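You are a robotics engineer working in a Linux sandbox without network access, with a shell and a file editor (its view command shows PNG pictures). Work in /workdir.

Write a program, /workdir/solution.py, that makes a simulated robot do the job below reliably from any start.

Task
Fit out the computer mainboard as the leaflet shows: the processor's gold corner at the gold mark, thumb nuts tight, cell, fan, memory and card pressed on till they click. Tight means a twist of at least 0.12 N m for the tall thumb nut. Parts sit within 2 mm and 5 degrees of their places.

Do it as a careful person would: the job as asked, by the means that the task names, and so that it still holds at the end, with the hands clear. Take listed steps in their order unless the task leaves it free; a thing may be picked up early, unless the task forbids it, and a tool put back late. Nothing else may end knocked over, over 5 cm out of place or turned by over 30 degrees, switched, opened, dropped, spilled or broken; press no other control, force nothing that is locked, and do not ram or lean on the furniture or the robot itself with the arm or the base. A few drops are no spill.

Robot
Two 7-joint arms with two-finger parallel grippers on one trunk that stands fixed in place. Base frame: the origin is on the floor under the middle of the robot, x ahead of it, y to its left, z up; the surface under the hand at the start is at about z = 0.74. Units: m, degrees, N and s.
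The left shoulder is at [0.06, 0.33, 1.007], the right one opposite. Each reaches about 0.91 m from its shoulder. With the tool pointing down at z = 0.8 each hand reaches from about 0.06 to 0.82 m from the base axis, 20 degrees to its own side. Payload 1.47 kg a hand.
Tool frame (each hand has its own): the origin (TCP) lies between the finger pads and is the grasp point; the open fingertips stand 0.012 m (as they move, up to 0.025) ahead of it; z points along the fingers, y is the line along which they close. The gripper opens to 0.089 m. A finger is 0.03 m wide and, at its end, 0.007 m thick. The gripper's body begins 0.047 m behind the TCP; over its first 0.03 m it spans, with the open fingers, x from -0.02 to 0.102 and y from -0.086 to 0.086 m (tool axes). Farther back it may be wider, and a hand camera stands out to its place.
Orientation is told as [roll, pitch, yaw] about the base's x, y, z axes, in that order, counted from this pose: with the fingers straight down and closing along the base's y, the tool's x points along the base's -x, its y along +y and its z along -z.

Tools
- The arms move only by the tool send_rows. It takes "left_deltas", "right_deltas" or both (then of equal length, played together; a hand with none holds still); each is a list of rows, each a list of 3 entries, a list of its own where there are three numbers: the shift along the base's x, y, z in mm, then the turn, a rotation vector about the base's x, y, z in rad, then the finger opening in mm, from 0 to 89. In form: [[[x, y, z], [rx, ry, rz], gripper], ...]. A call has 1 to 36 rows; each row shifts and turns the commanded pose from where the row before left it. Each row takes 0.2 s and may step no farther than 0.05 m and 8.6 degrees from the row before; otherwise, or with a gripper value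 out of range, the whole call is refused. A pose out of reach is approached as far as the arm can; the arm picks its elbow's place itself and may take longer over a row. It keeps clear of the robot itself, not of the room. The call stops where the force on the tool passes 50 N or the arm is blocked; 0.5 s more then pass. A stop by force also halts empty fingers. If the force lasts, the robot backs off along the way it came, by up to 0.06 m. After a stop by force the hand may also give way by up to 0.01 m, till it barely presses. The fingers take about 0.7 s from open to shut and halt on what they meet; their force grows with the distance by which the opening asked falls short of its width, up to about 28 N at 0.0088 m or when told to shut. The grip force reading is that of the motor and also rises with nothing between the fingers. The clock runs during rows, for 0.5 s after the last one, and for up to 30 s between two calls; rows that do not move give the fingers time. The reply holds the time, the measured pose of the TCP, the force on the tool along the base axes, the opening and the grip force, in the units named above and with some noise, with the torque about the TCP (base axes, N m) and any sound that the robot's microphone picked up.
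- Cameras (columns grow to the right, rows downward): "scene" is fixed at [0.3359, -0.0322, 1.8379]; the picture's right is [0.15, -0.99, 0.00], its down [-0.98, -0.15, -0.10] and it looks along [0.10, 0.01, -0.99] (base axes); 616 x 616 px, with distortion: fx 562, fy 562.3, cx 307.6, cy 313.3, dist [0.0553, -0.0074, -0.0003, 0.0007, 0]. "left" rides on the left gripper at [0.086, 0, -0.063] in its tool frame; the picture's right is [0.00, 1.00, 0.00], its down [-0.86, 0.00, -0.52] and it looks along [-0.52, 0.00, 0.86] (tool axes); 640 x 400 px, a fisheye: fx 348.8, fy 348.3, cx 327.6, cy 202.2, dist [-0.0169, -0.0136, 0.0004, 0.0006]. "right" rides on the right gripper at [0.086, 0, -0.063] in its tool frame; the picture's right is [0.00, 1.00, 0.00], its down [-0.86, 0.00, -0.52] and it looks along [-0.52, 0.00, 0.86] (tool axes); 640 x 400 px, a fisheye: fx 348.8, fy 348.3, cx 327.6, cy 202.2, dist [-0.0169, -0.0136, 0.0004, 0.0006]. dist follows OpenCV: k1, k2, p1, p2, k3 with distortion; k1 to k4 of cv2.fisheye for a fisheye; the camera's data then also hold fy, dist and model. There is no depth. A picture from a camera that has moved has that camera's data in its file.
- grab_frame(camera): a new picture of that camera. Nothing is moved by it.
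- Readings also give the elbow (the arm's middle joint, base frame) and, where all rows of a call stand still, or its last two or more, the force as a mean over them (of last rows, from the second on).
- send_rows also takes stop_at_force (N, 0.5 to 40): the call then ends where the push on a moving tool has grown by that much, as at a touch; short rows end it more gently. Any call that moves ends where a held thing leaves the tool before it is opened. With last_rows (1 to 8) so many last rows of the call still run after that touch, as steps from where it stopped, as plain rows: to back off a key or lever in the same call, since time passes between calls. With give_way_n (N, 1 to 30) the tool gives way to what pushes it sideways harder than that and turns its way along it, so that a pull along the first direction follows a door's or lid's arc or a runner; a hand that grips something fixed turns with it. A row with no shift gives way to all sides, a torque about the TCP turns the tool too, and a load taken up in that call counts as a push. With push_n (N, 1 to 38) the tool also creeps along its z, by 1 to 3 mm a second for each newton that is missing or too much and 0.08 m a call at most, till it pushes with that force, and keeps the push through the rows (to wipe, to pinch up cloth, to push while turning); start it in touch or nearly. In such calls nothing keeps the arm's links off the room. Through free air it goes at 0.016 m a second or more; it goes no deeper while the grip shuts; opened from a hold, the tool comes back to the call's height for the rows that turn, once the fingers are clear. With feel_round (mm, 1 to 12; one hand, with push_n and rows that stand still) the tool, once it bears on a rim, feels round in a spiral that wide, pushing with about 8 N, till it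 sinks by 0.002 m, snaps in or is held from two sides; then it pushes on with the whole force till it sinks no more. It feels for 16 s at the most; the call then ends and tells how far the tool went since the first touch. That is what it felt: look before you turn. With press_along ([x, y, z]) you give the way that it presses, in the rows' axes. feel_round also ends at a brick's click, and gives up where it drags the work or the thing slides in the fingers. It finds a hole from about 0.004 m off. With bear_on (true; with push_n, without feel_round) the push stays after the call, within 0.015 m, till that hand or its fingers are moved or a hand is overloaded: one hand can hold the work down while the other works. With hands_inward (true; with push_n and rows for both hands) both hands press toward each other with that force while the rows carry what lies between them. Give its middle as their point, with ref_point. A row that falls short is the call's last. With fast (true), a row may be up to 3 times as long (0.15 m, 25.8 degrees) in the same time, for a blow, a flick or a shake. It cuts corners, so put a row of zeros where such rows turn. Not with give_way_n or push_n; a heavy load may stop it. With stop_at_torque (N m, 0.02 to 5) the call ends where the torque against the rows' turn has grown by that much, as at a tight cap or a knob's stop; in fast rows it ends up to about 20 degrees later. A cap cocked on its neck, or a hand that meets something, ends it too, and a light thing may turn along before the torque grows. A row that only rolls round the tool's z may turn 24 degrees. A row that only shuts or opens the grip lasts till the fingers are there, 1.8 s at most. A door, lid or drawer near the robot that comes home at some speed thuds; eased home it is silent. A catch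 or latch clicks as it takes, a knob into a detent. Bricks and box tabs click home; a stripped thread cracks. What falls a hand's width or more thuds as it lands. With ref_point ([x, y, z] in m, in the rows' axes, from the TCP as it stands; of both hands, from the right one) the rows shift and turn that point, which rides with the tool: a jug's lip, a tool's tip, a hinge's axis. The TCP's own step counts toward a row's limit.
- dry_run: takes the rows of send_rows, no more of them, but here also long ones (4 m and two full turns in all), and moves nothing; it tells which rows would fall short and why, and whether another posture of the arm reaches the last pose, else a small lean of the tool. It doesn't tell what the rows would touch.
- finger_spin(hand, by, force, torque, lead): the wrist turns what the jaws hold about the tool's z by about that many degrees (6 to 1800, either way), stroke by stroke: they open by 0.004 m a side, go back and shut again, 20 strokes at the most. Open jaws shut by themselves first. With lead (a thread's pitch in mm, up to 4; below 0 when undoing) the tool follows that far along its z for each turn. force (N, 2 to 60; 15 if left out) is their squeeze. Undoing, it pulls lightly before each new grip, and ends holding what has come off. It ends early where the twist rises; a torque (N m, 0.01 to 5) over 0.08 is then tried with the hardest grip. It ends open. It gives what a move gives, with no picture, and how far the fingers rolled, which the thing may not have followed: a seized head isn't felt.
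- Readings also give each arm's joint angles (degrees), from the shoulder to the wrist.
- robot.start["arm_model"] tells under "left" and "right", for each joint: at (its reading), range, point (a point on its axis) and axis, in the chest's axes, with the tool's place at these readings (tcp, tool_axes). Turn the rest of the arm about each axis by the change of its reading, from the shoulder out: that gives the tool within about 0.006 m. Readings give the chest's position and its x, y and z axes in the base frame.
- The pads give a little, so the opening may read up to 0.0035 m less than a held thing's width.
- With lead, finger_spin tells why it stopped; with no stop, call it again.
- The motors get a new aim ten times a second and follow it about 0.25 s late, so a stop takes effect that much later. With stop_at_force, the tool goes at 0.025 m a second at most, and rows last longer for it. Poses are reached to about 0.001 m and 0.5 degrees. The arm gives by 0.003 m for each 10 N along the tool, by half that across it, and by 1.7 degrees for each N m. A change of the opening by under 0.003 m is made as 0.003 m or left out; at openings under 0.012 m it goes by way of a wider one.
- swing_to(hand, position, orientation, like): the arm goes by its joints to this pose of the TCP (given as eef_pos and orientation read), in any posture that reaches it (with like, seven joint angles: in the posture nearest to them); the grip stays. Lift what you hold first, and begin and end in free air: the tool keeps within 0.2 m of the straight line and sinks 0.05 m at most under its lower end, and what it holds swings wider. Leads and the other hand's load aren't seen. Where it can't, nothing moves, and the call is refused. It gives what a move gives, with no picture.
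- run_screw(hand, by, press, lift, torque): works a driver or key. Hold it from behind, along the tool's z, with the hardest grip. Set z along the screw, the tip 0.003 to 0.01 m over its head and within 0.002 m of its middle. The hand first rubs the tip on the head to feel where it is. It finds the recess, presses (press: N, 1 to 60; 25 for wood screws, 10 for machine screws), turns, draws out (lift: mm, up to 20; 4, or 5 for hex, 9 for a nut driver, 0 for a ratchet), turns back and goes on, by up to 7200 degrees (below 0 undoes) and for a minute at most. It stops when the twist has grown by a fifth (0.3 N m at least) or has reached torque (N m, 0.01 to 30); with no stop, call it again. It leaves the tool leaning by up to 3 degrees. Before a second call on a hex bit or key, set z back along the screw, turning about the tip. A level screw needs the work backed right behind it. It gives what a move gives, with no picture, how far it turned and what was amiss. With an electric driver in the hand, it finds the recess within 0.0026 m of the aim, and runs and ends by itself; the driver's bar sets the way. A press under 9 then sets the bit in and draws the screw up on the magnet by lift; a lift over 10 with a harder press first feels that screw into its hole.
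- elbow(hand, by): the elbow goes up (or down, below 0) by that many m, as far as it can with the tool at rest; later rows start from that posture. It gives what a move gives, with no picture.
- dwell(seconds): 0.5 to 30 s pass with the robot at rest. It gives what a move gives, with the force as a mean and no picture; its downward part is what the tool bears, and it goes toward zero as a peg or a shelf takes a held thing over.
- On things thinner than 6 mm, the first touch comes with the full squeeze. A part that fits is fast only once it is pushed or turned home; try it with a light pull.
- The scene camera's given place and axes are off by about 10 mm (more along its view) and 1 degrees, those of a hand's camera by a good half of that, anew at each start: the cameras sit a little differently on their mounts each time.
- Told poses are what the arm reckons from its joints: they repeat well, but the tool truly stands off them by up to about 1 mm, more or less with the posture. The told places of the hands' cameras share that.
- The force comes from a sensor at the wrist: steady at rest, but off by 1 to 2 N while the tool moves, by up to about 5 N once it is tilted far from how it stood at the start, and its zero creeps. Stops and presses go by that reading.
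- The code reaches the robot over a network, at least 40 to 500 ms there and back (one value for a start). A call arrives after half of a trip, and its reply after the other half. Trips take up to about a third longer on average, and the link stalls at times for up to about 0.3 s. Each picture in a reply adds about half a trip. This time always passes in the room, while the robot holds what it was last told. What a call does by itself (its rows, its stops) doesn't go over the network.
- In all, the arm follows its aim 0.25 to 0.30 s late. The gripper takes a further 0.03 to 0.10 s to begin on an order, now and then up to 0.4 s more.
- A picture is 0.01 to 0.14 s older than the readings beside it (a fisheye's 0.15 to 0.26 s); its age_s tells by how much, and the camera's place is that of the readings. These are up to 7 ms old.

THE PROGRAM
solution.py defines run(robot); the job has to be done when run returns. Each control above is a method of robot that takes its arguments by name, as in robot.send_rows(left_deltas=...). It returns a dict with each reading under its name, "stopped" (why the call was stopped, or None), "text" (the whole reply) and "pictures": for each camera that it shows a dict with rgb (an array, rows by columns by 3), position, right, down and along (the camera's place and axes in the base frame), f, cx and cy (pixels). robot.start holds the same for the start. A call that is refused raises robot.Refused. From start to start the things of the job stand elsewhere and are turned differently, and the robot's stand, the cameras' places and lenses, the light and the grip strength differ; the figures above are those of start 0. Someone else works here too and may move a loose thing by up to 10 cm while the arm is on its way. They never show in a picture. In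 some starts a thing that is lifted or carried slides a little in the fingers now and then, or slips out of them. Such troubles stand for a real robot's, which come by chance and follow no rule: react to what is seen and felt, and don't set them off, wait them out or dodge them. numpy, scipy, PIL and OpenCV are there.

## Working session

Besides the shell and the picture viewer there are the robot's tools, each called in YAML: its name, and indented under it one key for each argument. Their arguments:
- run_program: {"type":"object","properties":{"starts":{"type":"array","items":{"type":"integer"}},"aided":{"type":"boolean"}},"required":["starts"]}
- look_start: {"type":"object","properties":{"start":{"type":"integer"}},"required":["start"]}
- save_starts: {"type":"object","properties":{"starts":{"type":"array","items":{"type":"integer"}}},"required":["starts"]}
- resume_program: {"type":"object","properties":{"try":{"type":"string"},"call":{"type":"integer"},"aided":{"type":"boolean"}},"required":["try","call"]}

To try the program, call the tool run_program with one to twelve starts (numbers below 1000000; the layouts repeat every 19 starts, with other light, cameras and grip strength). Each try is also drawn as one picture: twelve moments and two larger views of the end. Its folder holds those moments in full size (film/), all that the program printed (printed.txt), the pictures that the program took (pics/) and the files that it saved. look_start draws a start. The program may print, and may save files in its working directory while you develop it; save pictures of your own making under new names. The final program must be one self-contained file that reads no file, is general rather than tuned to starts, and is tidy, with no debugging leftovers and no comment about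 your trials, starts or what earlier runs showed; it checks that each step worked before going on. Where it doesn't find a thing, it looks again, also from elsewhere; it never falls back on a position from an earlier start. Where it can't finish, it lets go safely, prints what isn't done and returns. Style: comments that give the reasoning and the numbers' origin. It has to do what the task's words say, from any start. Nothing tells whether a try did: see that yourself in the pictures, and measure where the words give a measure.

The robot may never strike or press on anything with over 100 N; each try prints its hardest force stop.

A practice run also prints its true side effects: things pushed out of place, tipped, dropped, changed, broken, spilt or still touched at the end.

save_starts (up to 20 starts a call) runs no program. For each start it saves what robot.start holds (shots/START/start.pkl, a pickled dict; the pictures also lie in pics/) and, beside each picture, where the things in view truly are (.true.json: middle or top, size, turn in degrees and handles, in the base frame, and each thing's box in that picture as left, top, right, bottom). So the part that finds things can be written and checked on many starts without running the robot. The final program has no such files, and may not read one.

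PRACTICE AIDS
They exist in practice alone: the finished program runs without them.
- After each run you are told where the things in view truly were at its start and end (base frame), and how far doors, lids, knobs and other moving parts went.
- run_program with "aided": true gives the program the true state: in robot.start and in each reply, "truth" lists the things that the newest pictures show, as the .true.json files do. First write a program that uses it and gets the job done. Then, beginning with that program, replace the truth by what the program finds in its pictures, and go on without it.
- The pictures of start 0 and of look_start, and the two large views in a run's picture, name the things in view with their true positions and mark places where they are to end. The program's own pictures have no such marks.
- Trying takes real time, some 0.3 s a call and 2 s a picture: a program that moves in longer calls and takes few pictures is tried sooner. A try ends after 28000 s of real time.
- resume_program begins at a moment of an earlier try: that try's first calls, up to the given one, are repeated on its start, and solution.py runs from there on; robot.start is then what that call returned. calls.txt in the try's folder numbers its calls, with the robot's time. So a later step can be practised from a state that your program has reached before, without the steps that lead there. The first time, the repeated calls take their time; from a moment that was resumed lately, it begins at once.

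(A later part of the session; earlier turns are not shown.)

```bash
cd /workdir && cat src/40_arm.py src/10_geometry.py src/00_about.py
```

```text
# ---------------------------------------------------------------------------
# The arms
# ---------------------------------------------------------------------------

FINGERS_DOWN = np.diag([-1.0, 1.0, -1.0, 1.0])
# The stated place of a hand camera; its axes are the picture's right, down and along.
STATED_MOUNT = shift(86.3, 0, -63) @ turn(y=-31.15) @ turn(z=90)
WIDE_OPEN = 88.0
HOVER = 45.0  # from this high over a grip, the camera sees the part past the fingertips
RIGHTMOST_ELBOW = -390.0  # the wall on the right stands as near as 0.49 m, and the elbow is thick


def hand(yaw, lean=0.0):
    """Tool axes with the fingers down and the camera towards this bearing. A lean turns the
    tool about the line along which it closes, and raises the camera's side."""
    return turn(z=yaw + 180) @ FINGERS_DOWN @ turn(y=lean)


# Out of the other arm's way, and higher than anything on the table.
PARKING = {'left': shift(330, 380, 980) @ hand(0), 'right': shift(330, -320, 980) @ hand(0)}


class Chain:
    """An arm's kinematics, for many postures at once."""

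    def __init__(self, start, name):
        model = start['arm_model'][name]
        chest = shift(*np.multiply(start['chest position'], 1000))
        chest[:3, :3] = np.transpose(start['chest axes'])
        self.zero, self.range = np.array(model['at']), np.array(model['range'])
        self.points = apply(chest, np.multiply(model['point'], 1000))
        self.axes = unit(model['axis'] @ chest[:3, :3].T)
        tool = shift(*np.multiply(model['tcp'], 1000))
        tool[:3, :3] = Rotation.from_matrix(np.transpose(model['tool_axes'])).as_matrix()
        self.tool = chest @ tool
        self.shoulder = self.points[1]

    def forward(self, joints):
        """The tool's poses, and the joints' points and axes."""
        turns = np.radians(joints - self.zero)[..., None] * self.axes
        turns = Rotation.from_rotvec(turns.reshape(-1, 3)).as_matrix().reshape(-1, 7, 3, 3)
        links = np.tile(np.eye(4), (len(joints), 7, 1, 1))
        links[..., :3, :3] = turns
        links[..., :3, 3] = self.points - np.einsum('njab,jb->nja', turns, self.points)
        for j in range(1, 7):
            links[:, j] = links[:, j - 1] @ links[:, j]
        points = np.einsum('njab,jb->nja', links[..., :3, :3], self.points) + links[..., :3, 3]
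        return links[:, 6] @ self.tool, points, np.einsum('njab,jb->nja', links[..., :3, :3], self.axes)

    def solve(self, poses):
        """Joint angles for these poses, with the elbow up, where it is clear of the room. NaN
        where a pose is out of reach."""
        poses = np.asarray(poses).reshape(-1, 4, 4)
        out = poses[:, :3, 3] - 250 * poses[:, :3, 2] - self.shoulder
        bearing = np.degrees(np.arctan2(out[:, 1], out[:, 0]))
        # With the wrist high and near, the elbow is behind the shoulder, and turning the arm inward
        # would swing it out against the wall. So there the upper arm's roll does the turning.
        folded = np.clip((400 - norm(out - 300 * UP, axis=1)) / 50, 0, 1)
        joints = np.tile([0.0, 20, 0, 90, 0, 70, 0], (len(poses), 1))
        joints[:, 2] = folded * (bearing - 10 * np.sign(self.shoulder[1]))
        joints[:, 0] = bearing - joints[:, 2]
        moving = [0, 1, 3, 4, 5]
        for _ in range(25):
            # The last joint only rolls the tool, so first the TCP and the tool's z are met.
            tools, points, axes = self.forward(joints)
            miss = np.c_[poses[:, :3, 3] - tools[:, :3, 3], 300 * (poses[:, :3, 2] - tools[:, :3, 2])]
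            if np.abs(miss).max() < 0.05:
                break
            slopes = np.concatenate([np.cross(axes, tools[:, None, :3, 3] - points),
                                     300 * np.cross(axes, tools[:, None, :3, 2])], -1)[:, moving]
            damped = slopes @ slopes.transpose(0, 2, 1) + 100 * np.eye(5)
            change = np.linalg.solve(damped, slopes @ miss[..., None])[..., 0]
            joints[:, moving] += np.degrees(change / np.maximum(1, np.abs(change).max(1, keepdims=True) / 0.4))
        x, wanted = tools[:, :3, 0], poses[:, :3, 0]
        joints[:, 6] = np.degrees(np.arctan2(np.sum(np.cross(x, wanted) * axes[:, 6], 1), np.sum(x * wanted, 1)))
        inside = ((joints > self.range[:, 0] + 4) & (joints < self.range[:, 1] - 4)).all(1)
        inside &= points[:, 3, 1] > RIGHTMOST_ELBOW
        joints[~inside | (norm(miss, axis=1) > 0.5)] = np.nan
        return joints


class Camera:
    def __init__(self):
        self.mount = STATED_MOUNT
        self.balance = np.ones(3, np.float32)


class Setback(Exception):
    """A step has gone wrong, but may be tried anew."""


class Slipped(Setback):
    def __init__(self, thing):
        super().__init__(f'the {thing.kind.name} has slipped out of the fingers')
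        self.thing = thing


class Arm:
    """One arm with its hand camera, its latest readings and what it holds."""

    def __init__(self, robot, name):
        self.robot, self.name, self.partner = robot, name, None
        self.chain, self.camera = Chain(robot.start, name), Camera()
        self.parking = PARKING[name]
        self.too_high = 0.0  # by so much its heights read too high
        self.load = self.grip = None  # the held thing, in the tool's frame, and how it is held
        self.clicks = 0
        self.take_readings(robot.start)
        self.aim = self.pose  # the commanded pose, from which the rows count
        self.jaws = min(self.opening, WIDE_OPEN)  # the commanded opening

    def take_readings(self, reply):
        def reading(key):
            return np.array(reply[f'{self.name}_{key}'], float)

        self.pose = shift(*1000 * reading('eef_pos') - self.too_high * UP)
        self.pose[:3, :3] = Rotation.from_euler('xyz', reading('orientation'), degrees=True).as_matrix()
        self.pose = self.pose @ FINGERS_DOWN
        self.opening, self.joints, self.force = 1000 * reading('opening'), reading('joint angles'), reading('ft_force')

    def read(self, reply, pushed=False):
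        """Takes in the reply to a move of this arm, and tells why it was stopped, if it was."""
        for arm in self, self.partner:
            arm.take_readings(reply)
        self.clicks += bool(re.search('heard:.*(snap|click)', reply['text']))
        # A stop or a push moves the commanded pose, too.
        if reply['stopped'] or pushed:
            self.aim = self.pose
        for arm in self, self.partner:
            told = arm is self and 'left the tool' in str(reply['stopped'])
            if arm.load and (arm.opening < arm.grip.least - 1 or told):
                thing, arm.load = arm.held, None
                raise Slipped(thing)
        return reply['stopped']

    def count_heights_from(self, too_high):
        self.too_high += too_high
        self.pose, self.aim = shift(z=-too_high) @ self.pose, shift(z=-too_high) @ self.aim

    @property
    def held(self):
        return Thing(self.load.kind, self.pose @ self.load.pose)

    @property
    def solids(self):
        return solids(self.pose, gripper(self.opening))

    def solids_at(self, tools):
        """The hand and its load at these poses."""
        if not self.load:
            return solids(tools, gripper(max(self.jaws, self.opening), min(self.jaws, self.opening)))
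        return np.concatenate([solids(tools, gripper(self.opening)),
                               solids(tools @ self.load.pose, self.load.kind.shape.boxes)], -3)

    def look(self):
        picture = self.robot.grab_frame(camera=self.name)['pictures'][self.name]
        # The camera's axes are told to more digits than the tool's angles.
        axes = np.transpose([picture[key] for key in ('right', 'down', 'along')])
        tool = self.pose.copy()
        tool[:3, :3] = Rotation.from_matrix(axes).as_matrix() @ STATED_MOUNT[:3, :3].T
        return View(picture, tool, self.opening, self.camera)

    def reaches(self, poses):
        return np.isfinite(self.chain.solve(poses)[:, 0])

    def raised(self, pose, z):
        """This pose at least so high, and drawn in or out as far as the arm's reach then demands."""
        inward = unit((self.chain.shoulder - place_of(pose)) * [1, 1, 0])
        rise = max(0, z - pose[2, 3]) * UP
        poses = [shift(*(by * inward + rise)) @ pose for by in (0, 10, 25, 50, 90, -30, -70, -120)]
        return poses[self.reaches(poses).argmax()]

    def rows(self, start, end, pace=40.0):
        """The rows of a straight move, with this many mm in each."""
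        travel, rotation = place_of(end) - place_of(start), turn_between(start, end)
        count = int(np.ceil(max(norm(travel) / pace, np.degrees(norm(rotation)) / 8, 1e-3)))
        return [[(travel / count).tolist(), (rotation / count).tolist(), self.jaws]] * count

    def still(self, count=1):
        return [[[0, 0, 0], [0, 0, 0], self.jaws]] * count

    def send(self, rows, **options):
        """Plays the rows, and tells whether one of the stops in the options has ended them."""
        for first in range(0, len(rows), 36):
            for travel, rotation, _ in rows[first:first + 36]:
                place = place_of(self.aim)
                self.aim = shift(*place + travel) @ turn(*np.degrees(rotation)) @ shift(*-place) @ self.aim
            reply = self.robot.send_rows(**{f'{self.name}_deltas': rows[first:first + 36]}, **options)
            if self.read(reply, 'push_n' in options):
                if not options:
                    raise Setback(f'the {self.name} arm was {reply["stopped"]}')
                return True
        return False

    def move(self, *way, pace=40.0, **options):
        """Goes through these poses."""
        rows = [row for a, b in zip((self.aim, *way), way) for row in self.rows(a, b, pace)]
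        return self.send(rows + self.still(2), **options)

    def steer(self, pose, pace=40.0, **options):
        """Goes on to this pose from the measured one. Friction leaves the arm about 0.6 mm behind
        its aim, so this is more exact than move, as long as the arm keeps its direction."""
        return self.send(self.rows(self.pose, pose, pace) + self.still(2), **options)

    def orbit(self, centre, angle, rise, pace, **options):
        """Turns about the vertical through the centre, by at most this many degrees in each row."""
        about, count = shift(*place_of(centre)), int(np.ceil(max(abs(angle) / pace, 1e-3)))
        way = [about @ shift(z=rise * part) @ turn(z=angle * part) @ inv(about) @ self.aim
               for part in np.linspace(0, 1, count + 1)]
        rows = [[(place_of(b) - place_of(a)).tolist(), [0, 0, np.radians(angle / count)], self.jaws]
                for a, b in zip(way, way[1:])]
        return self.send(rows + self.still(), **options)

    def swing(self, joints):
        """Goes by its joints to this posture, and tells whether the robot found a way there."""
        pose = self.chain.forward(joints[None])[0][0]
        position = (place_of(pose) + self.too_high * UP) / 1000
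        angles = Rotation.from_matrix((pose @ FINGERS_DOWN)[:3, :3]).as_euler('xyz', degrees=True)
        try:
            reply = self.robot.swing_to(hand=self.name, position=position.tolist(), orientation=angles.tolist(),
                                        like=joints.tolist())
        except self.robot.Refused:
            return False
        self.aim = pose
        if self.read(reply):
            raise Setback(f'the {self.name} arm was {reply["stopped"]}')
        return True

    def set_jaws(self, opening):
        self.jaws = float(np.clip(opening, 0, WIDE_OPEN))
        self.read(self.robot.send_rows(**{f'{self.name}_deltas': self.still(3)}))

    def take_hold(self, thing, grip):
        """Shuts the jaws on the thing, and tells whether they found its width."""
        self.set_jaws(grip.shut)
        if not grip.least < self.opening < grip.most:
            return False
        # The jaws centre the thing and square it up; a shift and a turn in their own plane remain.
        miss = inv(self.pose) @ thing.pose @ grip.pose
        miss = shift(miss[0, 3], 0, miss[2, 3]) @ turn(y=np.degrees(np.arctan2(miss[0, 2], miss[2, 2])))
        self.load, self.grip = Thing(thing.kind, miss @ inv(grip.pose)), grip
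        return True

    def release(self, opening):
        self.load = None
        self.set_jaws(opening)

    def leave(self, opening):
        """Lets go of a part that has been set down, and rises clear of it."""
        self.release(opening)
        # Fingertips that stand on the processor's rim would catch its edges and draw it up.
        if self.grip.play < 6:
            self.move(shift(z=3) @ self.pose, pace=1.5)
            self.set_jaws(self.grip.width + 16)
        self.move(shift(z=10) @ self.pose, pace=3)
        self.move(shift(z=HOVER - 10) @ self.aim)

    def press(self, limit):
        """Pushes down till something clicks, or with this force, and tells whether it did."""
        clicks, unloaded, start = self.clicks, self.force, self.pose
        outward = unit((place_of(self.pose) - self.chain.shoulder) * [1, 1, 0])
        for _ in range(25):
            force = self.force - unloaded
            # A part clicks a millimetre or two before it is home, so it is pushed on firmly.
            if force[2] > (16 if self.clicks > clicks else limit):
                break
            # The joints give so that a push downward also pushes outward and tilts the tool, which
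            # would jam the part. So the aim gives way to the side force, a fifth of each step goes
            # inward, and the tilt is taken back.
            down = 3.0 if force[2] > 3 else 1.5
            travel = 0.2 * force * [1, 1, 0] - down * (UP + 0.2 * outward * (force[2] > 2))
            rotation = 0.5 * turn_between(self.pose, start) * [1, 1, 0]
            self.send([[(travel / 2).tolist(), (rotation / 2).tolist(), self.jaws]] * 2 + self.still())
        self.move(self.pose, pace=4)
        return self.clicks > clicks
import contextlib
import copy
import functools
import itertools
import re

import cv2
import numpy as np
from numpy.linalg import inv, norm
from scipy.optimize import least_squares
from scipy.spatial.transform import Rotation

# ---------------------------------------------------------------------------
# Poses: 4 x 4 matrices, in mm; angles in degrees
# ---------------------------------------------------------------------------

UP = np.array([0.0, 0.0, 1.0])


def shift(x=0.0, y=0.0, z=0.0):
    pose = np.eye(4)
    pose[:3, 3] = x, y, z
    return pose


def turn(x=0.0, y=0.0, z=0.0):
    """The turn with this rotation vector."""
    pose = np.eye(4)
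    pose[:3, :3] = cv2.Rodrigues(np.radians([x, y, z], dtype=float))[0]
    return pose


def over(height):
    """The turn that puts a thing of this height on its head."""
    return shift(z=height) @ turn(x=180)


def step(six):
    return shift(*six[:3]) @ turn(*six[3:6])


def apply(pose, points):
    return np.asarray(points, float) @ pose[:3, :3].T + pose[:3, 3]


def place_of(pose):
    return pose[:3, 3].copy()


def yaw_of(pose):
    return np.degrees(np.arctan2(pose[1, 0], pose[0, 0]))


def tilt_of(pose):
    """How far the pose's z stands from the vertical."""
    return np.degrees(np.arccos(np.clip(pose[2, 2], -1, 1)))


def turn_between(a, b):
    """The rotation vector (rad, base axes) that takes the axes of a to those of b."""
    return Rotation.from_matrix(b[:3, :3] @ a[:3, :3].T).as_rotvec()


def apart(a, b):
    """The distance and the angle between two poses."""
    return norm(a[:3, 3] - b[:3, 3]), np.degrees(norm(turn_between(a, b)))


def unit(vectors):
    vectors = np.asarray(vectors, float)
    return vectors / np.maximum(norm(vectors, axis=-1, keepdims=True), 1e-9)


def box(x0, x1, y0, y1, z0, z1):
    return np.array([[x0, y0, z0], [x1, y1, z1]], float)


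def opposite(corners):
    """A box turned half round the z axis."""
    return np.sort(corners * [-1, -1, 1], axis=0)


def disc(radius, z0, z1):
    """Three boxes that make up a cylinder, to within 4 % of its radius."""
    return [box(-a, a, -b, b, z0, z1) for a, b in radius * np.array([(0.96, 0.4), (0.73, 0.73), (0.4, 0.96)])]


def hidden(points, eye, boxes):
    """Which points have one of the boxes between them and the eye (all in the boxes' frame)."""
    if not len(boxes):
        return np.zeros(len(points), bool)
    ray = eye - points
    ray[np.abs(ray) < 1e-6] = 1e-6
    cuts = (np.asarray(boxes)[:, :, None] - points) / ray
    enters, leaves = cuts.min(1).max(-1), cuts.max(1).min(-1)
    return ((enters < leaves) & (leaves > 0) & (enters < 1)).any(0)


def solids(pose, boxes):
    """Boxes at a pose (or at many) as rows of their middle, their three axes and their half sizes."""
    boxes, pose = np.asarray(boxes, float), np.asarray(pose)[..., None, :, :]
    axes = np.swapaxes(pose[..., :3, :3], -1, -2)
    middle = pose[..., :3, 3] + np.einsum('...k,...kj->...j', boxes.mean(1), axes)
    parts = middle, axes[..., 0, :], axes[..., 1, :], axes[..., 2, :], (boxes[:, 1] - boxes[:, 0]) / 2
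    return np.stack(np.broadcast_arrays(*parts), -2)


def heights(rows):
    """The lowest and the highest point of each of these solids."""
    half = np.sum(np.abs(rows[:, 1:4, 2]) * rows[:, 4], -1)
    return rows[:, 0, 2] - half, rows[:, 0, 2] + half


def gaps(a, b, far=40.0):
    """The room between each solid of a and each of b: the widest gap along any of their 15
    separating axes. It is negative where they overlap, and is not worked out beyond far."""
    shape, a = a.shape[:-2], a.reshape(-1, 5, 3)
    between = b[:, 0] - a[:, None, 0]
    outside = np.abs(np.einsum('abj,bkj->abk', between, b[:, 1:4])) - b[:, 4]
    near = np.nonzero(outside.max(-1) < far + norm(a[:, None, 4], axis=-1))
    a, b = a[near[0]], b[near[1]]
    crossed = np.cross(a[:, 1:4, None], b[:, None, 1:4]).reshape(-1, 9, 3)
    axes = np.concatenate([a[:, 1:4], b[:, 1:4], unit(crossed + 1e-6)], 1)
    widths = sum(np.abs(axes @ (s[:, 1:4] * s[:, 4, :, None]).transpose(0, 2, 1)).sum(-1) for s in (a, b))
    spans = np.abs(np.einsum('nkj,nj->nk', axes, between[near]))
    room = np.full(between.shape[:2], far)
    room[near] = np.minimum((spans - widths).max(1, initial=-np.inf), far)
    return room.reshape(*shape, -1)


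"""Fits out the mainboard in the leaflet's order: processor, cell, four spacers, heat sink, four
thumb nuts, fan, two memory sticks and card.

The hand cameras are first calibrated on the board, and heights on the table by touch. Everything
is then found by fitting edge models to their pictures. For each part a plan is sought: one hand
takes it and fits it, or hands it to the other, or lays it down at a better place. The part is
looked at again just before it is taken and while it is held, and it is lowered till it touches.
A click, the twist or a picture then has to show that it is home. A part that has been moved, has
slipped or has not gone in is looked for and fitted anew.
"""
```

```bash
cd /workdir && cat src/20_vision.py; sed -n 272,282p src/80_job.py; cat k44.py; cat rv.py; cat devrun.py
```

```text
# ---------------------------------------------------------------------------
# Seeing: edge models, fitted to the pictures of the hand cameras
# ---------------------------------------------------------------------------

# How the inside of an outline differs from what lies round it, as weights of red, green
# and blue. The hues sum to zero, so shade and shadow don't count. ANY takes every change.
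LIGHT, DARK = unit([1, 1, 1]), unit([-1, -1, -1])
GREEN, GOLD = unit([-1, 1, 0]), unit([1, 0, -1])
BLUE, RED = unit([-1, 0, 1]), unit([2, -1, -1])
ANY = np.zeros(3)


def rect(x0, x1, y0, y1):
    return [(x0, y0), (x1, y0), (x1, y1), (x0, y1)]


def square(x, y, half):
    return rect(x - half, x + half, y - half, y + half)


def circle(x, y, radius, sides=24):
    angles = np.arange(sides) * 2 * np.pi / sides
    return np.c_[np.cos(angles), np.sin(angles)] * radius * 1.004 + (x, y)


class Shape:
    """A thing as short pieces of edge, and as boxes that hide edges and stand in the way."""

    def __init__(self, *boxes):
        self.boxes = list(boxes)
        # A piece: place, direction, outward direction, its two faces' normals, contrast.
        self.pieces = np.zeros((0, 6, 3))

    def edge(self, a, b, outward, face, other_face, contrast, spacing):
        a, b = np.asarray(a, float), np.asarray(b, float)
        count = max(1, round(norm(b - a) / spacing))
        pieces = np.tile(np.array([a, unit(b - a), unit(outward), face, other_face, contrast]), (count, 1, 1))
        pieces[:, 0] += (np.arange(count)[:, None] + 0.5) / count * (b - a)
        self.pieces = np.concatenate([self.pieces, pieces])
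        return self

    def patch(self, outline, z, contrast, spacing=2.0):
        """A flat mark that faces +z. Outlines run anticlockwise."""
        for a, b in zip(outline, np.roll(outline, -1, 0)):
            side = unit([b[1] - a[1], a[0] - b[0], 0])
            self.edge([*a, z], [*b, z], side, UP, np.zeros(3), contrast, spacing)
        return self

    def prism(self, outline, z0, z1, contrast, spacing=2.0):
        """A body of one colour; only its silhouette is looked for."""
        following = np.roll(outline, -1, 0)
        sides = [unit([b[1] - a[1], a[0] - b[0], 0]) for a, b in zip(outline, following)]
        for a, b, side, before in zip(outline, following, sides, np.roll(sides, 1, 0)):
            self.edge([*a, z1], [*b, z1], side + UP, UP, side, contrast, spacing)
            self.edge([*a, z0], [*b, z0], side - UP, -UP, side, contrast, spacing)
            if z1 - z0 > 2 * spacing:
                self.edge([*a, z0], [*a, z1], side + before, before, side, contrast, spacing)
        return self

    def add(self, other, pose):
        """Takes in another shape, put at this pose."""
        pieces = other.pieces.copy()
        pieces[:, :5] = pieces[:, :5] @ pose[:3, :3].T
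        pieces[:, 0] += pose[:3, 3]
        self.pieces = np.concatenate([self.pieces, pieces])
        for corners in other.boxes:
            corners = apply(pose, list(itertools.product(*corners.T)))
            self.boxes.append(np.array([corners.min(0), corners.max(0)]))
        return self

    def seen_from(self, eye):
        """The pieces that show as an outline: one of their faces is turned to the eye, one not.
        A flat mark that is seen nearly edge-on is left out, as it would match any line."""
        first, second = np.einsum('nkj,nj->kn', self.pieces[:, 3:5], unit(eye - self.pieces[:, 0]))
        pieces = self.pieces[np.where(self.pieces[:, 4].any(-1), (first > 0) != (second > 0), first > 0.15)]
        # The boxes are shrunk a little so that they don't hide their own edges.
        shrunk = [b + np.minimum(0.7, (b[1] - b[0]) / 2.5) * [[1], [-1]] for b in self.boxes]
        return pieces[~hidden(pieces[:, 0], eye, shrunk)]


def tip_z(opening):
    """How far the fingertips stand ahead of the TCP. They swing on 55 mm links, which gives
    the stated 12 mm when open and 25 mm at the most."""
    return np.sqrt(55.0 ** 2 - (opening / 2 - 8.9) ** 2) - 30.04


# Points all over a cube, for the lens bends a box's edges.
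CUBE = np.array(list(itertools.product(np.linspace(-1, 1, 5), repeat=3)))


class View:
    """A picture of a hand camera, with the tool's pose and the opening at that moment."""

    def __init__(self, picture, tool, opening, camera):
        self.tool, self.opening, self.camera = tool, opening, camera
        self.raw, self.original = picture['rgb'], self
        self.changed = None  # a mask, if only what has changed since an earlier picture is of interest
        self.blank = np.zeros(self.raw.shape[:2], np.uint8)
        self.focus = np.array([picture['f'], picture.get('fy', picture['f'])])
        self.centre = np.array([picture['cx'], picture['cy']])
        self.dist = np.asarray(picture['dist'], float)[:4]
        self.size = np.array(self.raw.shape[1::-1])
        tip, half = tip_z(opening), opening / 2
        finger = [box(-17, 17, half - 1.5, half + 11, -30, tip + 1.5), box(-20, 20, half - 5, half + 30, -60, tip - 36)]
        self.fingers = finger + [opposite(b) for b in finger]

    @property
    def pose(self):
        return self.tool @ self.camera.mount

    def without(self, things, margin=2.5):
        """The same view with these things blanked out, lest their edges be taken for another's."""
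        view = copy.copy(self)
        view.blank = self.blank.copy()
        for solid in (solid for thing in things for solid in thing.solids):
            hull = self.pixels(apply(inv(self.pose), solid[0] + (CUBE * (solid[4] + margin)) @ solid[1:4]))
            cv2.fillConvexPoly(view.blank, cv2.convexHull(np.int32(hull)), 1)
        return view

    def since(self, earlier, z):
        """The same view, in which only what is new counts. The earlier one is from nearly the
        same place; the two are laid over each other for things at about this height."""
        grid = np.float32(np.indices(self.size)).T
        lens = np.c_[np.diag([*self.focus, 1])[:, :2], [*self.centre, 1]]
        rays = at_height(cv2.fisheye.undistortPoints(grid.reshape(-1, 1, 2), lens, self.dist).reshape(grid.shape), 1.0)
        points = rays * (z - self.pose[2, 3]) / (rays @ self.pose[2, :3])[..., None]
        before = earlier.pixels(apply(inv(earlier.pose) @ self.pose, points))
        # The arm may sway by a pixel, and fine fins flicker from picture to picture.
        now = self.sample(grid, 1.6)
        then = np.array([earlier.sample(before + slip, 1.6) for slip in circle(0, 0, 1.3, 6)])
        grain = np.minimum(*(cv2.blur(norm(view.sample(at) - view.sample(at, 1.6), axis=-1), (7, 7))
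                             for view, at in ((self, grid), (earlier, before))))
        change = norm(now - np.clip(now, then.min(0), then.max(0)), axis=-1) > 0.14 * (now.mean(-1) + 20) + 2 * grain
        view = copy.copy(self)
        view.changed = cv2.dilate(np.float32(cv2.blur(np.float32(change), (7, 7)) > 0.55), np.ones((7, 7)))
        return view

    def is_new(self, pixels):
        """1 where these pixels show something that counts, else 0."""
        return 1.0 if self.changed is None else cv2.remap(self.changed, np.float32(pixels), None, cv2.INTER_NEAREST)

    def pixels(self, points):
        """Points in the camera's frame to pixels (the fisheye model of OpenCV)."""
        off_axis = np.hypot(points[..., 0], points[..., 1])
        angle = np.minimum(np.arctan2(off_axis, points[..., 2]), 1.4)
        bent = angle * np.polyval([*self.dist[::-1], 1], angle ** 2)
        return points[..., :2] * (bent / np.maximum(off_axis, 1e-9))[..., None] * self.focus + self.centre

    def shows(self, points, margin=4, fingers=True):
        """Which points (camera frame) lie in the picture, not blanked out nor behind a finger."""
        pixels = self.pixels(points)
        # The lens leaves the picture's corners black, from a radius of about 1.03 f on.
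        inside = ((pixels > margin) & (pixels < self.size - 1 - margin)).all(-1)
        inside &= norm((pixels - self.centre) / self.focus, axis=-1) < 1.0
        inside &= self.blank[tuple(np.int32(np.clip(pixels, 0, self.size - 1)).T[::-1])] == 0
        if fingers:
            mount = self.camera.mount
            inside &= ~hidden(apply(mount, points), place_of(mount), self.fingers)
        return inside

    def sample(self, pixels, blur=0.7):
        picture = smoothed(self.original, blur, tuple(self.camera.balance))
        return cv2.remap(picture, pixels.astype(np.float32), None, cv2.INTER_LINEAR, None, cv2.BORDER_REPLICATE)

    def colours(self, points):
        """The colours at those of the points (base frame) that the picture shows."""
        points = apply(inv(self.pose), points)
        points = points[self.shows(points)]
        return self.sample(self.pixels(points)[None])[0] if len(points) else np.zeros((0, 3))

    def plan(self, grid):
        """The picture laid onto a grid of points (base frame), and where it shows them."""
        points = apply(inv(self.pose), grid)
        return self.sample(self.pixels(points)), self.shows(points.reshape(-1, 3)).reshape(grid.shape[:2])

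    def outline(self, shape, relative):
        """The visible pieces of a shape at this pose in the camera's frame: the pieces, their
        pixels, and their outward normals in the picture."""
        return self.trace(shape.seen_from(place_of(inv(relative))), relative)

    def trace(self, pieces, relative):
        pieces = pieces[self.shows(apply(relative, pieces[:, 0]))]
        here, ahead, outside = (self.pixels(apply(relative, pieces[:, 0] + 0.2 * d))
                                for d in (0, pieces[:, 1], pieces[:, 2]))
        normal = unit(ahead - here)[:, ::-1] * [1, -1]
        normal *= np.sign(np.sum(normal * (outside - here), 1))[:, None]
        return pieces, here, normal

    def edges_near(self, pieces, pixels, normal, reach):
        """For each piece the offset (px, along its normal) and the strength of the best edge."""
        offsets = np.arange(-reach - 2, reach + 3)
        line = pixels[:, None] + offsets[:, None] * normal[:, None]
        across = normal[:, None, ::-1] * [1, -1]
        profile = sum(self.sample(line + k * across) for k in (-1, 0, 1)) / 3
        strength = contrast_of(profile[:, :-2], profile[:, 2:], pieces[:, None, 5], relative=False)
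        brightness = profile.mean((1, 2))[:, None] + 40
        before, middle, after = strength[:, :-2], strength[:, 1:-1], strength[:, 2:]
        peak = ((middle >= before) & (middle > after)) * self.is_new(line[:, 2:-2])
        # Among clear edges the nearest wins; a faint one must be much nearer.
        merit = peak * np.clip(middle / brightness, 0, 0.3) ** 0.5 * np.exp(-0.5 * (offsets[2:-2] / (0.7 * reach)) ** 2)
        # Bright metal has highlights just inside its outline, so of its edges the outermost wins.
        farther_out = np.maximum.accumulate((middle * peak)[:, ::-1], 1)[:, ::-1]
        farther_out = np.c_[farther_out[:, 1:], np.zeros(len(pieces))] * ~pieces[:, 5].any(-1)[:, None]
        merit /= 1 + np.clip(farther_out / brightness / CLEAR_EDGE, 0, 1.5) ** 2 / 2
        best = np.arange(len(pieces)), merit.argmax(1)
        curve = np.minimum(before[best] - 2 * middle[best] + after[best], -1e-6)
        fine = np.clip(0.5 * (before[best] - after[best]) / curve, -0.5, 0.5)
        return offsets[2:-2][best[1]] + fine, (middle * peak / brightness)[best]


@functools.lru_cache(maxsize=8)
def smoothed(view, blur, balance):
    return cv2.GaussianBlur(view.raw * np.float32(balance), (0, 0), blur)


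def contrast_of(inside, outside, weights, relative=True):
    change = inside - outside
    contrast = np.where(weights.any(-1), np.einsum('...j,...j', change, weights),
                        0.8 * np.sqrt(np.einsum('...j,...j', change, change)))
    return contrast / (np.einsum('...j->...', inside + outside) / 6 + 40) if relative else contrast


CLEAR_EDGE = 0.06  # relative contrast over 2 px; grain and the mats' shading stay under half of it


def adjust(sightings, spread, reaches=(8, 5, 3, 2)):
    """Finds the unknowns that lay model edges best on picture edges.

    A sighting is (view, shape, relative), where relative(unknowns) is the shape's pose in the
    camera's frame. The unknowns start at zero and are expected within their spread.
    Returns them, and for each sighting the count of visible pieces and of those that match.
    """
    spread = np.asarray(spread, float)
    x = np.zeros(len(spread))
    free = np.flatnonzero(spread)
    for reach in reaches:
        found = []
        for view, shape, relative in sightings:
            pieces, pixels, normal = view.outline(shape, relative(x))
            if len(pieces):
                offset, strength = view.edges_near(pieces, pixels, normal, reach)
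                found.append((view, relative, pieces[:, 0], pixels + offset[:, None] * normal, normal, strength))
        if not found:
            return x, np.zeros((len(sightings), 2))

        def misses(x):
            return np.concatenate([np.sum((view.pixels(apply(relative(x), points)) - edge) * normal, 1)
                                   for view, relative, points, edge, normal, _ in found])

        strength = np.concatenate([f[5] for f in found])
        trust = np.clip(strength / CLEAR_EDGE - 0.5, 0, 1)
        miss = misses(x)
        slopes = np.stack([(misses(x + 0.01 * np.eye(len(x))[i]) - miss) / 0.01 for i in free], 1)
        # Neighbouring pieces err together, so each counts as if good to about 2 px.
        prior, change = 4 / spread[free] ** 2, np.zeros(len(free))
        for scale in np.geomspace(reach, 0.2 * reach + 0.1, 6):
            weight = trust / (1 + ((miss + slopes @ change) / scale) ** 2) ** 1.5
            change = np.linalg.solve(slopes.T @ (slopes * weight[:, None]) + np.diag(prior),
                                     -slopes.T @ (weight * miss) - prior * x[free])
        x[free] += change
    return x, np.array([matches(view, shape, relative(x)) for view, shape, relative in sightings])


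def matches(view, shape, relative):
    """The count of the shape's visible pieces, and of those with a clear edge within a pixel."""
    pieces, pixels, normal = view.outline(shape, relative)
    if not len(pieces):
        return 0, 0
    offset, strength = view.edges_near(pieces, pixels, normal, 2)
    return len(pieces), np.sum(np.clip(strength / CLEAR_EDGE - 0.5, 0, 1) * np.clip(2 - 1.4 * np.abs(offset), 0, 1))


def share(counts):
    """The share of matching pieces; a handful of them proves nothing."""
    visible, matching = np.sum(counts, 0)
    return matching / max(visible, 25)


def refine(shape, views, pose, spread, reaches=(8, 5, 3, 2)):
    """The best pose near this one, and its share of matching edges. The spread (three shifts,
    three turns) counts along the base's axes, round the pose's origin."""
    origin = shift(*place_of(pose))
    axes = inv(origin) @ pose
    sightings = [(view, shape, lambda x, before=inv(view.pose) @ origin: before @ step(x) @ axes) for view in views]
    x, counts = adjust(sightings, spread, reaches)
    return origin @ step(x) @ axes, share(counts)


def sweep(shape, view, pose, offsets, slack):
    """How well the shape's outline fits (1 at best) at this pose moved by each of the level
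    offsets. An edge may be off by about the slack (mm)."""
    to_camera = inv(view.pose)
    whole = shape.seen_from(apply(inv(pose), place_of(view.pose)))
    whole = whole[np.linspace(0, len(whole) - 1, min(len(whole), 80)).astype(int)]
    pieces, pixels, normal = view.trace(whole, to_camera @ pose)
    if len(pieces) < 8:
        return np.zeros(len(offsets))
    # Over a few centimetres the pixels follow the offsets in proportion.
    points = apply(to_camera @ pose, pieces[:, 0])
    slopes = np.array([view.pixels(points + to_camera[:3, k]) - pixels for k in (0, 1)])
    moved = pixels + np.tensordot(offsets, slopes, 1)
    reach = max(1.3, slack * np.median(norm(slopes, axis=-1)))
    blur = max(0.7, round(reach) / 2)
    core, inside, outside, beyond = (view.sample(moved + k * reach * normal, blur) for k in (-2, -1, 1, 2.5))
    fit = contrast_of(inside, outside, pieces[:, 5]) / (2 * CLEAR_EDGE)
    # Bright metal mirrors the ground along its flanks, so its core counts too. And as an edge of
    # any colour is found all over clutter, it needs plain ground beyond it.
    plain = ~pieces[:, 5].any(-1)
    core, clutter = (contrast_of(c[:, plain], outside[:, plain], ANY) / (2 * CLEAR_EDGE) for c in (core, beyond))
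    fit[:, plain] = np.clip(np.maximum(core, fit[:, plain]) - clutter + 0.2, 0, 1)
    return (np.clip(fit, -0.5, 1) * view.is_new(moved)).sum(1) / max(len(pieces), 0.7 * len(whole))


def lattice(x0, x1, y0, y1, pitch):
    return np.stack(np.meshgrid(np.arange(x0, x1 + 1e-6, pitch), np.arange(y0, y1 + 1e-6, pitch), indexing='ij'), -1)


def at_height(places, z):
    return np.concatenate([places, np.broadcast_to(z, places.shape[:-1])[..., None]], -1)


            if seen is None:
                raise Setback('the mainboard does not show where it was')
        self.scene.board = seen

    def sight_load(self, arm, own, foreign=None):
        """Brings the held thing's pose in the hand up to date, from this hand's picture and perhaps
        one of the other's. Returns the thing's pose as that other arm reckons it, since the two
        differ by about a millimetre."""
        shape, pads = arm.load.kind.shape, shift(z=tip_z(arm.grip.width) - 4)
        foreign = foreign and foreign.without([arm], 0)

from rv import *
# own-only fits with weak priors, at show_load and at the next sights
def own(v,pose):
    pads=shift(z=tip_z(6.8)-4)
    f=lambda c: inv(v.camera.mount)@pads@step(c)@inv(pads)@pose
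    x,n=adjust([(v,STICK.shape,f)],[3,0.3,0.01,0.4,5,0.4]); return x,n
for r in sys.argv[1:]:
    R=recs(r); ref=None
    for i,d in enumerate(R):
        if 'insert' not in d['stack'] or d['arm'] not in d['loads'] or d['loads'][d['arm']][0]!='memory stick': continue
        v=view(d)
        if 'show_load' in d['stack']:
            nxt=[e for e in R[i+2:i+3] if d['arm'] in e['loads']]
            if not nxt: continue
            ref=nxt[0]['loads'][d['arm']][1]; x0,n=own(v,ref); print('\n',r,'show (%.1f,%.1f°)'%(x0[0],x0[4]),end=' ')
        else:
            x,n=own(v,ref); print('d(%.1f,%.1f°)'%(x[0]-x0[0],x[4]-x0[4]),end=' ')
"""views of a development run, rebuilt offline"""
import os
os.environ['OMP_NUM_THREADS']='1'; os.environ['OPENBLAS_NUM_THREADS']='1'
from dev import *
KS={k.name:k for k in vars(main).values() if isinstance(k,Kind)}
def rdir(r):
    a,b=str(r).split('_'); return '/workdir/runs/%03d_start%s'%(int(a),b)
def recs(r):
    out=[]
    with open(rdir(r)+'/views.pkl','rb') as f:
        while True:
            try: out.append(pickle.load(f))
            except EOFError: break
    files=sorted((p for p in glob.glob(rdir(r)+'/pics/*.png') if not os.path.basename(p).startswith('000_')),key=lambda p:int(os.path.basename(p).split('_')[0]))
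    for d,p in zip(out,files):
        d['file']=p; assert d['arm'] in p
    return out[:len(files)]
def view(d,mount=None,balance=None):
    c=Camera(); c.mount=d['mount'] if mount is None else mount; c.balance=d['balance'] if balance is None else balance
    v=View(dict(rgb=np.array(Image.open(d['file']).convert('RGB')),f=d['focus'][0],fy=d['focus'][1],cx=d['centre'][0],cy=d['centre'][1],dist=d['dist']),d['tool'],d['opening'],c)
    v.d=d; return v
def rest_of(k,p,r):
    R=k.rests+k.fallen+k.propped
    if r<len(k.rests): return R[r]
    return max(k.propped if r>=len(k.rests)+len(k.fallen) else k.fallen,key=lambda q:(p@inv(q.pose))[2,2])
def scene(d):
    s=Scene(); s.board=d['board']; s.things=[Thing(KS[n],p,rest_of(KS[n],p,r)) for n,p,r in d['things']]; s.mounted=[(KS[n],p) for n,p in d['mounted']]; return s
def near(R,n): return min(R,key=lambda d:abs(d['n']-n))
class Fake: pass
def arms(r):
    f=Fake(); f.start=pickle.load(open(rdir(r)+'/start.pkl','rb')); return Arm(f,'left'),Arm(f,'right')
def lab(im,t): 
    im=np.ascontiguousarray(im); cv2.putText(im,t,(3,14),0,0.5,(255,255,0)); return im
if __name__=='__main__':
    R=recs(sys.argv[1]); ds=[near(R,int(n)) for n in sys.argv[2:]]
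    save('/workdir/v/rv.png',tile([lab(view(d).raw,'%d %s %s'%(d['n'],d['arm'],'/'.join(d['stack']))) for d in ds],2 if len(ds)>1 else 1))
"""Development wrapper: runs the concatenated sources with logging, and can let parts fall on purpose."""
import os
os.environ['OMP_NUM_THREADS']='1'; os.environ['OPENBLAS_NUM_THREADS']='1'
import glob,sys,types,pickle,time,traceback,functools,json
import numpy as np, cv2
cv2.setNumThreads(1)
np.set_printoptions(precision=1,suppress=True,linewidth=200)
SRC=''.join(open(f).read() for f in sorted(glob.glob('/workdir/src/*.py')))
open('snapshot.py','w').write(SRC)
M=types.ModuleType('main'); sys.modules['main']=M; exec(compile(SRC,os.path.abspath('snapshot.py'),'exec'),M.__dict__)
from main import *
from rec import Rec,log
CFG=json.load(open('/workdir/inject.json'))
try: START=int(os.getcwd().split('start')[-1].split('_')[0])
except ValueError: START=0
RNG=np.random.default_rng(START+CFG.get('seed',0))
NAMES={PROCESSOR:'processor',CELL:'coin cell',SPACER:'nylon spacer',SINK:'finned heat sink',NUT:'tall thumb nut',FAN:'square fan',STICK:'memory stick',CARD:'network card'}
S=types.SimpleNamespace(r=None,job=None,last=None,stack=[],views=[],drop=None,tightened=0)
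def ps(p): return '%s yaw %.1f tilt %.1f'%(place_of(p).round(1),yaw_of(p),tilt_of(p))
def tr(thing):
    T=[t for t in S.r.truth or [] if t['name']==NAMES.get(thing.kind)]
    if not T: return ''
    t=min(T,key=lambda t:norm(np.multiply(t['centre'],1000)-thing.middle))
    return ' TRUE-mid %s tilt %s yaw %s'%((np.multiply(t['centre'],1000)-thing.middle).round(1),t.get('tilt'),t.get('yaw'))
def ri(t): return (t.kind.rests+t.kind.fallen+t.kind.propped).index(t.rest)
def ts(t): return 'None' if t is None else '%s %s share %.2f ev %.0f rest %d%s'%(t.kind.name,ps(t.pose),t.share,t.evidence,ri(t),'B'*t.rest.propped)+tr(t)
def gi(kind,g): return GRIPS[kind].index(g) if g in GRIPS[kind] else -1
def gname(kind,g): return '%s(%s w%.0f c%.1f)'%('g%d'%gi(kind,g) if gi(kind,g)>=0 else 'CLUTCH','FOSM'[g.use],g.width,g.cost)
def wrap(owner,name,before=None,after=None):
    f=getattr(owner,name)
    @functools.wraps(f)
    def g(*a,**k):
        S.stack.append(name); t=time.process_time()
        try:
            if before: before(*a,**k)
            r=f(*a,**k)
        finally: S.stack.pop()
        S.cpu=time.process_time()-t
        if after: after(r,*a,**k)
        return r
    setattr(owner,name,g)
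def keep(r,*a,**k): S.last=r
def seen(v,arm):
    j=S.job
    d=dict(n=S.r.n,arm=arm.name,tool=v.tool,pose=arm.pose,opening=v.opening,mount=arm.camera.mount,balance=arm.camera.balance,stack=list(S.stack),truth=S.r.truth,focus=v.focus,centre=v.centre,dist=v.dist,
        board=j.scene.board,loads={a.name:(a.load.kind.name,a.load.pose,gi(a.load.kind,a.grip),a.pose,a.opening) for a in j.arms if a.load},
        things=[(t.kind.name,t.pose,ri(t)) for t in j.scene.things],mounted=[(k.name,p) for k,p in j.scene.mounted])
    with open('views.pkl','ab') as f: pickle.dump(d,f)

# ---- staged mishaps
swing=Arm.swing
def dropping_swing(arm,joints):
    if arm.load and S.drop is not None and 'put_down' not in S.stack:
        goal=arm.chain.forward(joints[None])[0][0]
        if S.drop[0]=='any' or norm(goal[:2,3]-S.job.scene.board[:2,3])<130:
            part=S.drop[1]; S.drop=None; kind=arm.load.kind
            if swing(arm,arm.joints+part*(joints-arm.joints)):
                on=(unit((place_of(goal)-place_of(arm.pose))*[1,1,0])*8*(part<0.9)).tolist()
                log('@ DROP',kind.name,'at',place_of(inv(S.job.scene.board)@arm.held.pose))
                S.r.send_rows(**{arm.name+'_deltas':[[on,[0,0,0],arm.jaws]]+[[on,[0,0,0],min(arm.grip.width+20,88)]]*4})
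                arm.aim=shift(*np.multiply(on,5))@arm.aim
                arm.send(arm.still(4))
    return swing(arm,joints)
Arm.swing=dropping_swing
pick=Job.pick_up
def pick_and_drop(j,thing,plan):
    pick(j,thing,plan); arm=plan.arm; mode=CFG.get('stage',{}).get(thing.kind.name)
    if 'stage_n' in CFG:
        S.stage=CFG['stage_n']>0 and not plan.handover and plan.final; CFG['stage_n']-=S.stage
    if not mode or not S.stage: return
    S.stage=False; a=RNG.uniform(0,2*np.pi)
    if mode[0]=='lift':
        off=RNG.uniform(*mode[1:3]); arm.move(shift(off*np.cos(a),off*np.sin(a),-HOVER+mode[3])@arm.aim,pace=10)
    else:
        spot=free_spots(j.scene,None)[int(RNG.integers(0,6))]; tool=hand(0,mode[1])
        tool=shift(*spot-apply(tool@arm.load.pose,thing.kind.middle))@tool
        low=min(heights(arm.solids_at(tool))[0]); tool=shift(z=TABLE_Z+2-low)@tool
        j.travel(arm,shift(z=30)@tool); arm.move(tool,pace=5)
    log('@ DROP',thing.kind.name,'at',place_of(arm.held.pose))
    S.r.send_rows(**{arm.name+'_deltas':[[[0,0,0],[0,0,0],min(arm.grip.width+24,88)]]*4+[[[0,0,10],[0,0,0],min(arm.grip.width+24,88)]]*4})
    arm.aim=shift(z=40)@arm.aim; arm.send(arm.still(4))
Job.pick_up=pick_and_drop
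fit=Job.fit
def fit_or_skip(j,kind):
    S.stage=True
    p=CFG.get('p',0); p=p.get(kind.name,p.get('*',0)) if isinstance(p,dict) else p
    S.drop=(('board',RNG.uniform(0.45,1)) if RNG.random()<CFG.get('board',0.7) else ('any',RNG.uniform(0.1,0.7))) if RNG.random()<p else None
    try: fit(j,kind)
    except Unfinished as e:
        if not CFG.get('skip'): raise
        log('@ GIVEUP',kind.name,e); j.withdraw(); j.free[kind].pop(); j.lost.clear(); j.doubted=[]
        for t in j.scene.loose(kind)[len(j.free[kind]):]:
            t.kind=copy.copy(kind); j.scene.things.remove(t); t.kind=kind; j.scene.mounted.append((kind,inv(j.scene.board)@t.pose))
Job.fit=fit_or_skip
if 'order' in CFG:
    def work(j):
        for arm in reversed(j.arms): j.calibrate(arm)
        j.survey(SURVEY)
        for name,count in CFG['order'][START%len(CFG['order'])]:
            kind=[k for k in SEATS if k.name==name][0]; j.board_views=j.look_over_board()
            for _ in range(count): j.fit(kind)
    Job.work=work
tighten=Job.tighten
def some_tighten(j,home):
    if S.tightened>=CFG.get('tighten',99): return True
    r=tighten(j,home); S.tightened+=bool(r); return r
Job.tighten=some_tighten

wrap(M,'adjust',after=keep); wrap(Arm,'look',after=seen)
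wrap(M,'polish',after=lambda r,c,*a:log('@ polish',ps(r[0]),'%.2f'%r[1],place_of(inv(STATED_MOUNT)@c.mount)))
wrap(Job,'touch_table',after=lambda r,*a:log('@ table %.2f'%r))
wrap(Job,'calibrate',before=lambda j,a:log('@ calibrate',a.name))
wrap(Job,'note',after=lambda r,j,t:log('@ note',r,ts(t)) if t else None)
wrap(Job,'find',after=lambda r,j,k,*a:log('@ find',k.name,r,'%.0fs'%S.cpu) if not r or S.cpu>10 else None)
wrap(Job,'find_on_board',after=lambda r,j,k:log('@ find_on_board',k.name,r,'%.0fs'%S.cpu))
wrap(Job,'look_over_board')
wrap(Job,'survey',before=lambda j,p:log('@ survey',len(p)))
wrap(Job,'seek',before=lambda j,t:log('@ seek',t.kind.name,t.middle))
def chosen(r,j,kind):
    t,p=r; kind=t.kind
    if p is None: return log('@ PLAN NUDGE',ts(t),'%.0fs'%S.cpu)
    log('@ PLAN',kind.name,t.middle,p.arm.name,gname(kind,p.grip),'> '+gname(kind,p.handover[0]) if p.handover else '','' if p.final else 'STAGE','cost %.1f'%p.cost,'to',place_of(inv(j.scene.board)@p.goal),'%.0fs'%S.cpu,time.strftime('%H:%M:%S'))
wrap(Job,'choose',after=chosen)
wrap(Job,'examine',after=lambda r,j,a,t,h:log('@ examine',ts(r),'moved',r.middle-t.middle,'%.0fs'%S.cpu))
wrap(Job,'sight_board',after=lambda r,j,a,v:log('@ board',ps(j.scene.board),'%.2f of %d'%(share(S.last[1]),S.last[1][0][0]),S.last[0]))
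def before_load(j,a,*v): S.before=a.load.pose
def after_load(r,j,a,*v):
    pads=shift(z=tip_z(a.grip.width)-4); d=inv(pads)@a.load.pose@inv(S.before)@pads
    n,m=matches(v[0],a.load.kind.shape,inv(a.camera.mount)@a.load.pose)
    log('@ load%d'%len(v),place_of(d),np.degrees(turn_between(np.eye(4),d)),'%d/%d'%(m,n),'foot',ps(inv(j.scene.board)@a.held.pose),tr(a.held))
wrap(Job,'sight_load',before=before_load,after=after_load)
wrap(Arm,'take_hold',after=lambda r,a,t,g:log('@ hold',r,'%.1f of %.1f'%(a.opening,g.width),place_of(a.load.pose@g.pose) if r else ''))
def foot(a): return ps(inv(S.job.scene.board)@a.held.pose) if a.load else ''
wrap(Arm,'press',before=lambda a,l:log('@ press from',foot(a)),after=lambda r,a,l:log('@ pressed',r,foot(a)))
wrap(Arm,'release',before=lambda a,o:log('@ release',foot(a)))
wrap(Arm,'steer',after=lambda r,a,p,**k:log('@ lowered',r,foot(a)) if 'insert' in S.stack and k.get('stop_at_force') else None)
wrap(Job,'stroke_for',after=lambda r,j,n:log('@ stroke',r[0].name,gname(NUT,r[1]),len(r[2])))
wrap(Job,'shows_at_home',after=lambda r,j,a,k,p:log('@ IN PLACE',k.name,r,S.last[0],'%d/%d'%tuple(S.last[1][0][::-1]),tr(Thing(k,j.scene.board@p))))
wrap(Job,'attempt',after=lambda r,j,k:log('@ DONE',k.name) if r else None)
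wrap(Job,'tighten',after=lambda r,*a:log('@ tightened',r))
M.ATTEMPTS+=CFG.get('stage_n',0)
M.print=lambda *a:log('@ PRINT',*a)
for n in ('pick_up','hand_over','put_down','insert','press_cell','tighten','show_load','nudge'): wrap(Job,n,before=lambda *a,n=n:log('@',n))
def told(e,*a): Exception.__init__(e,*a); log('@ setback',*a)
Setback.__init__=told
init=Job.__init__
def new(j,robot): S.job=j; init(j,robot)
Job.__init__=new
def run(robot):
    S.r=Rec(robot); t=time.time(); pickle.dump({k:v for k,v in robot.start.items() if k!='pictures'},open('start.pkl','wb'))
    try: M.run(S.r)
    except Exception: log('@ CRASH',traceback.format_exc()); print(traceback.format_exc()[-600:])
    log('@ END left:',{k.name:len(f) for k,f in S.job.free.items() if f},'calls',S.r.n,'%.0f s wall, %.0f s cpu'%(time.time()-t,time.process_time()),'%d MB'%(__import__('resource').getrusage(0).ru_maxrss/1024))
```

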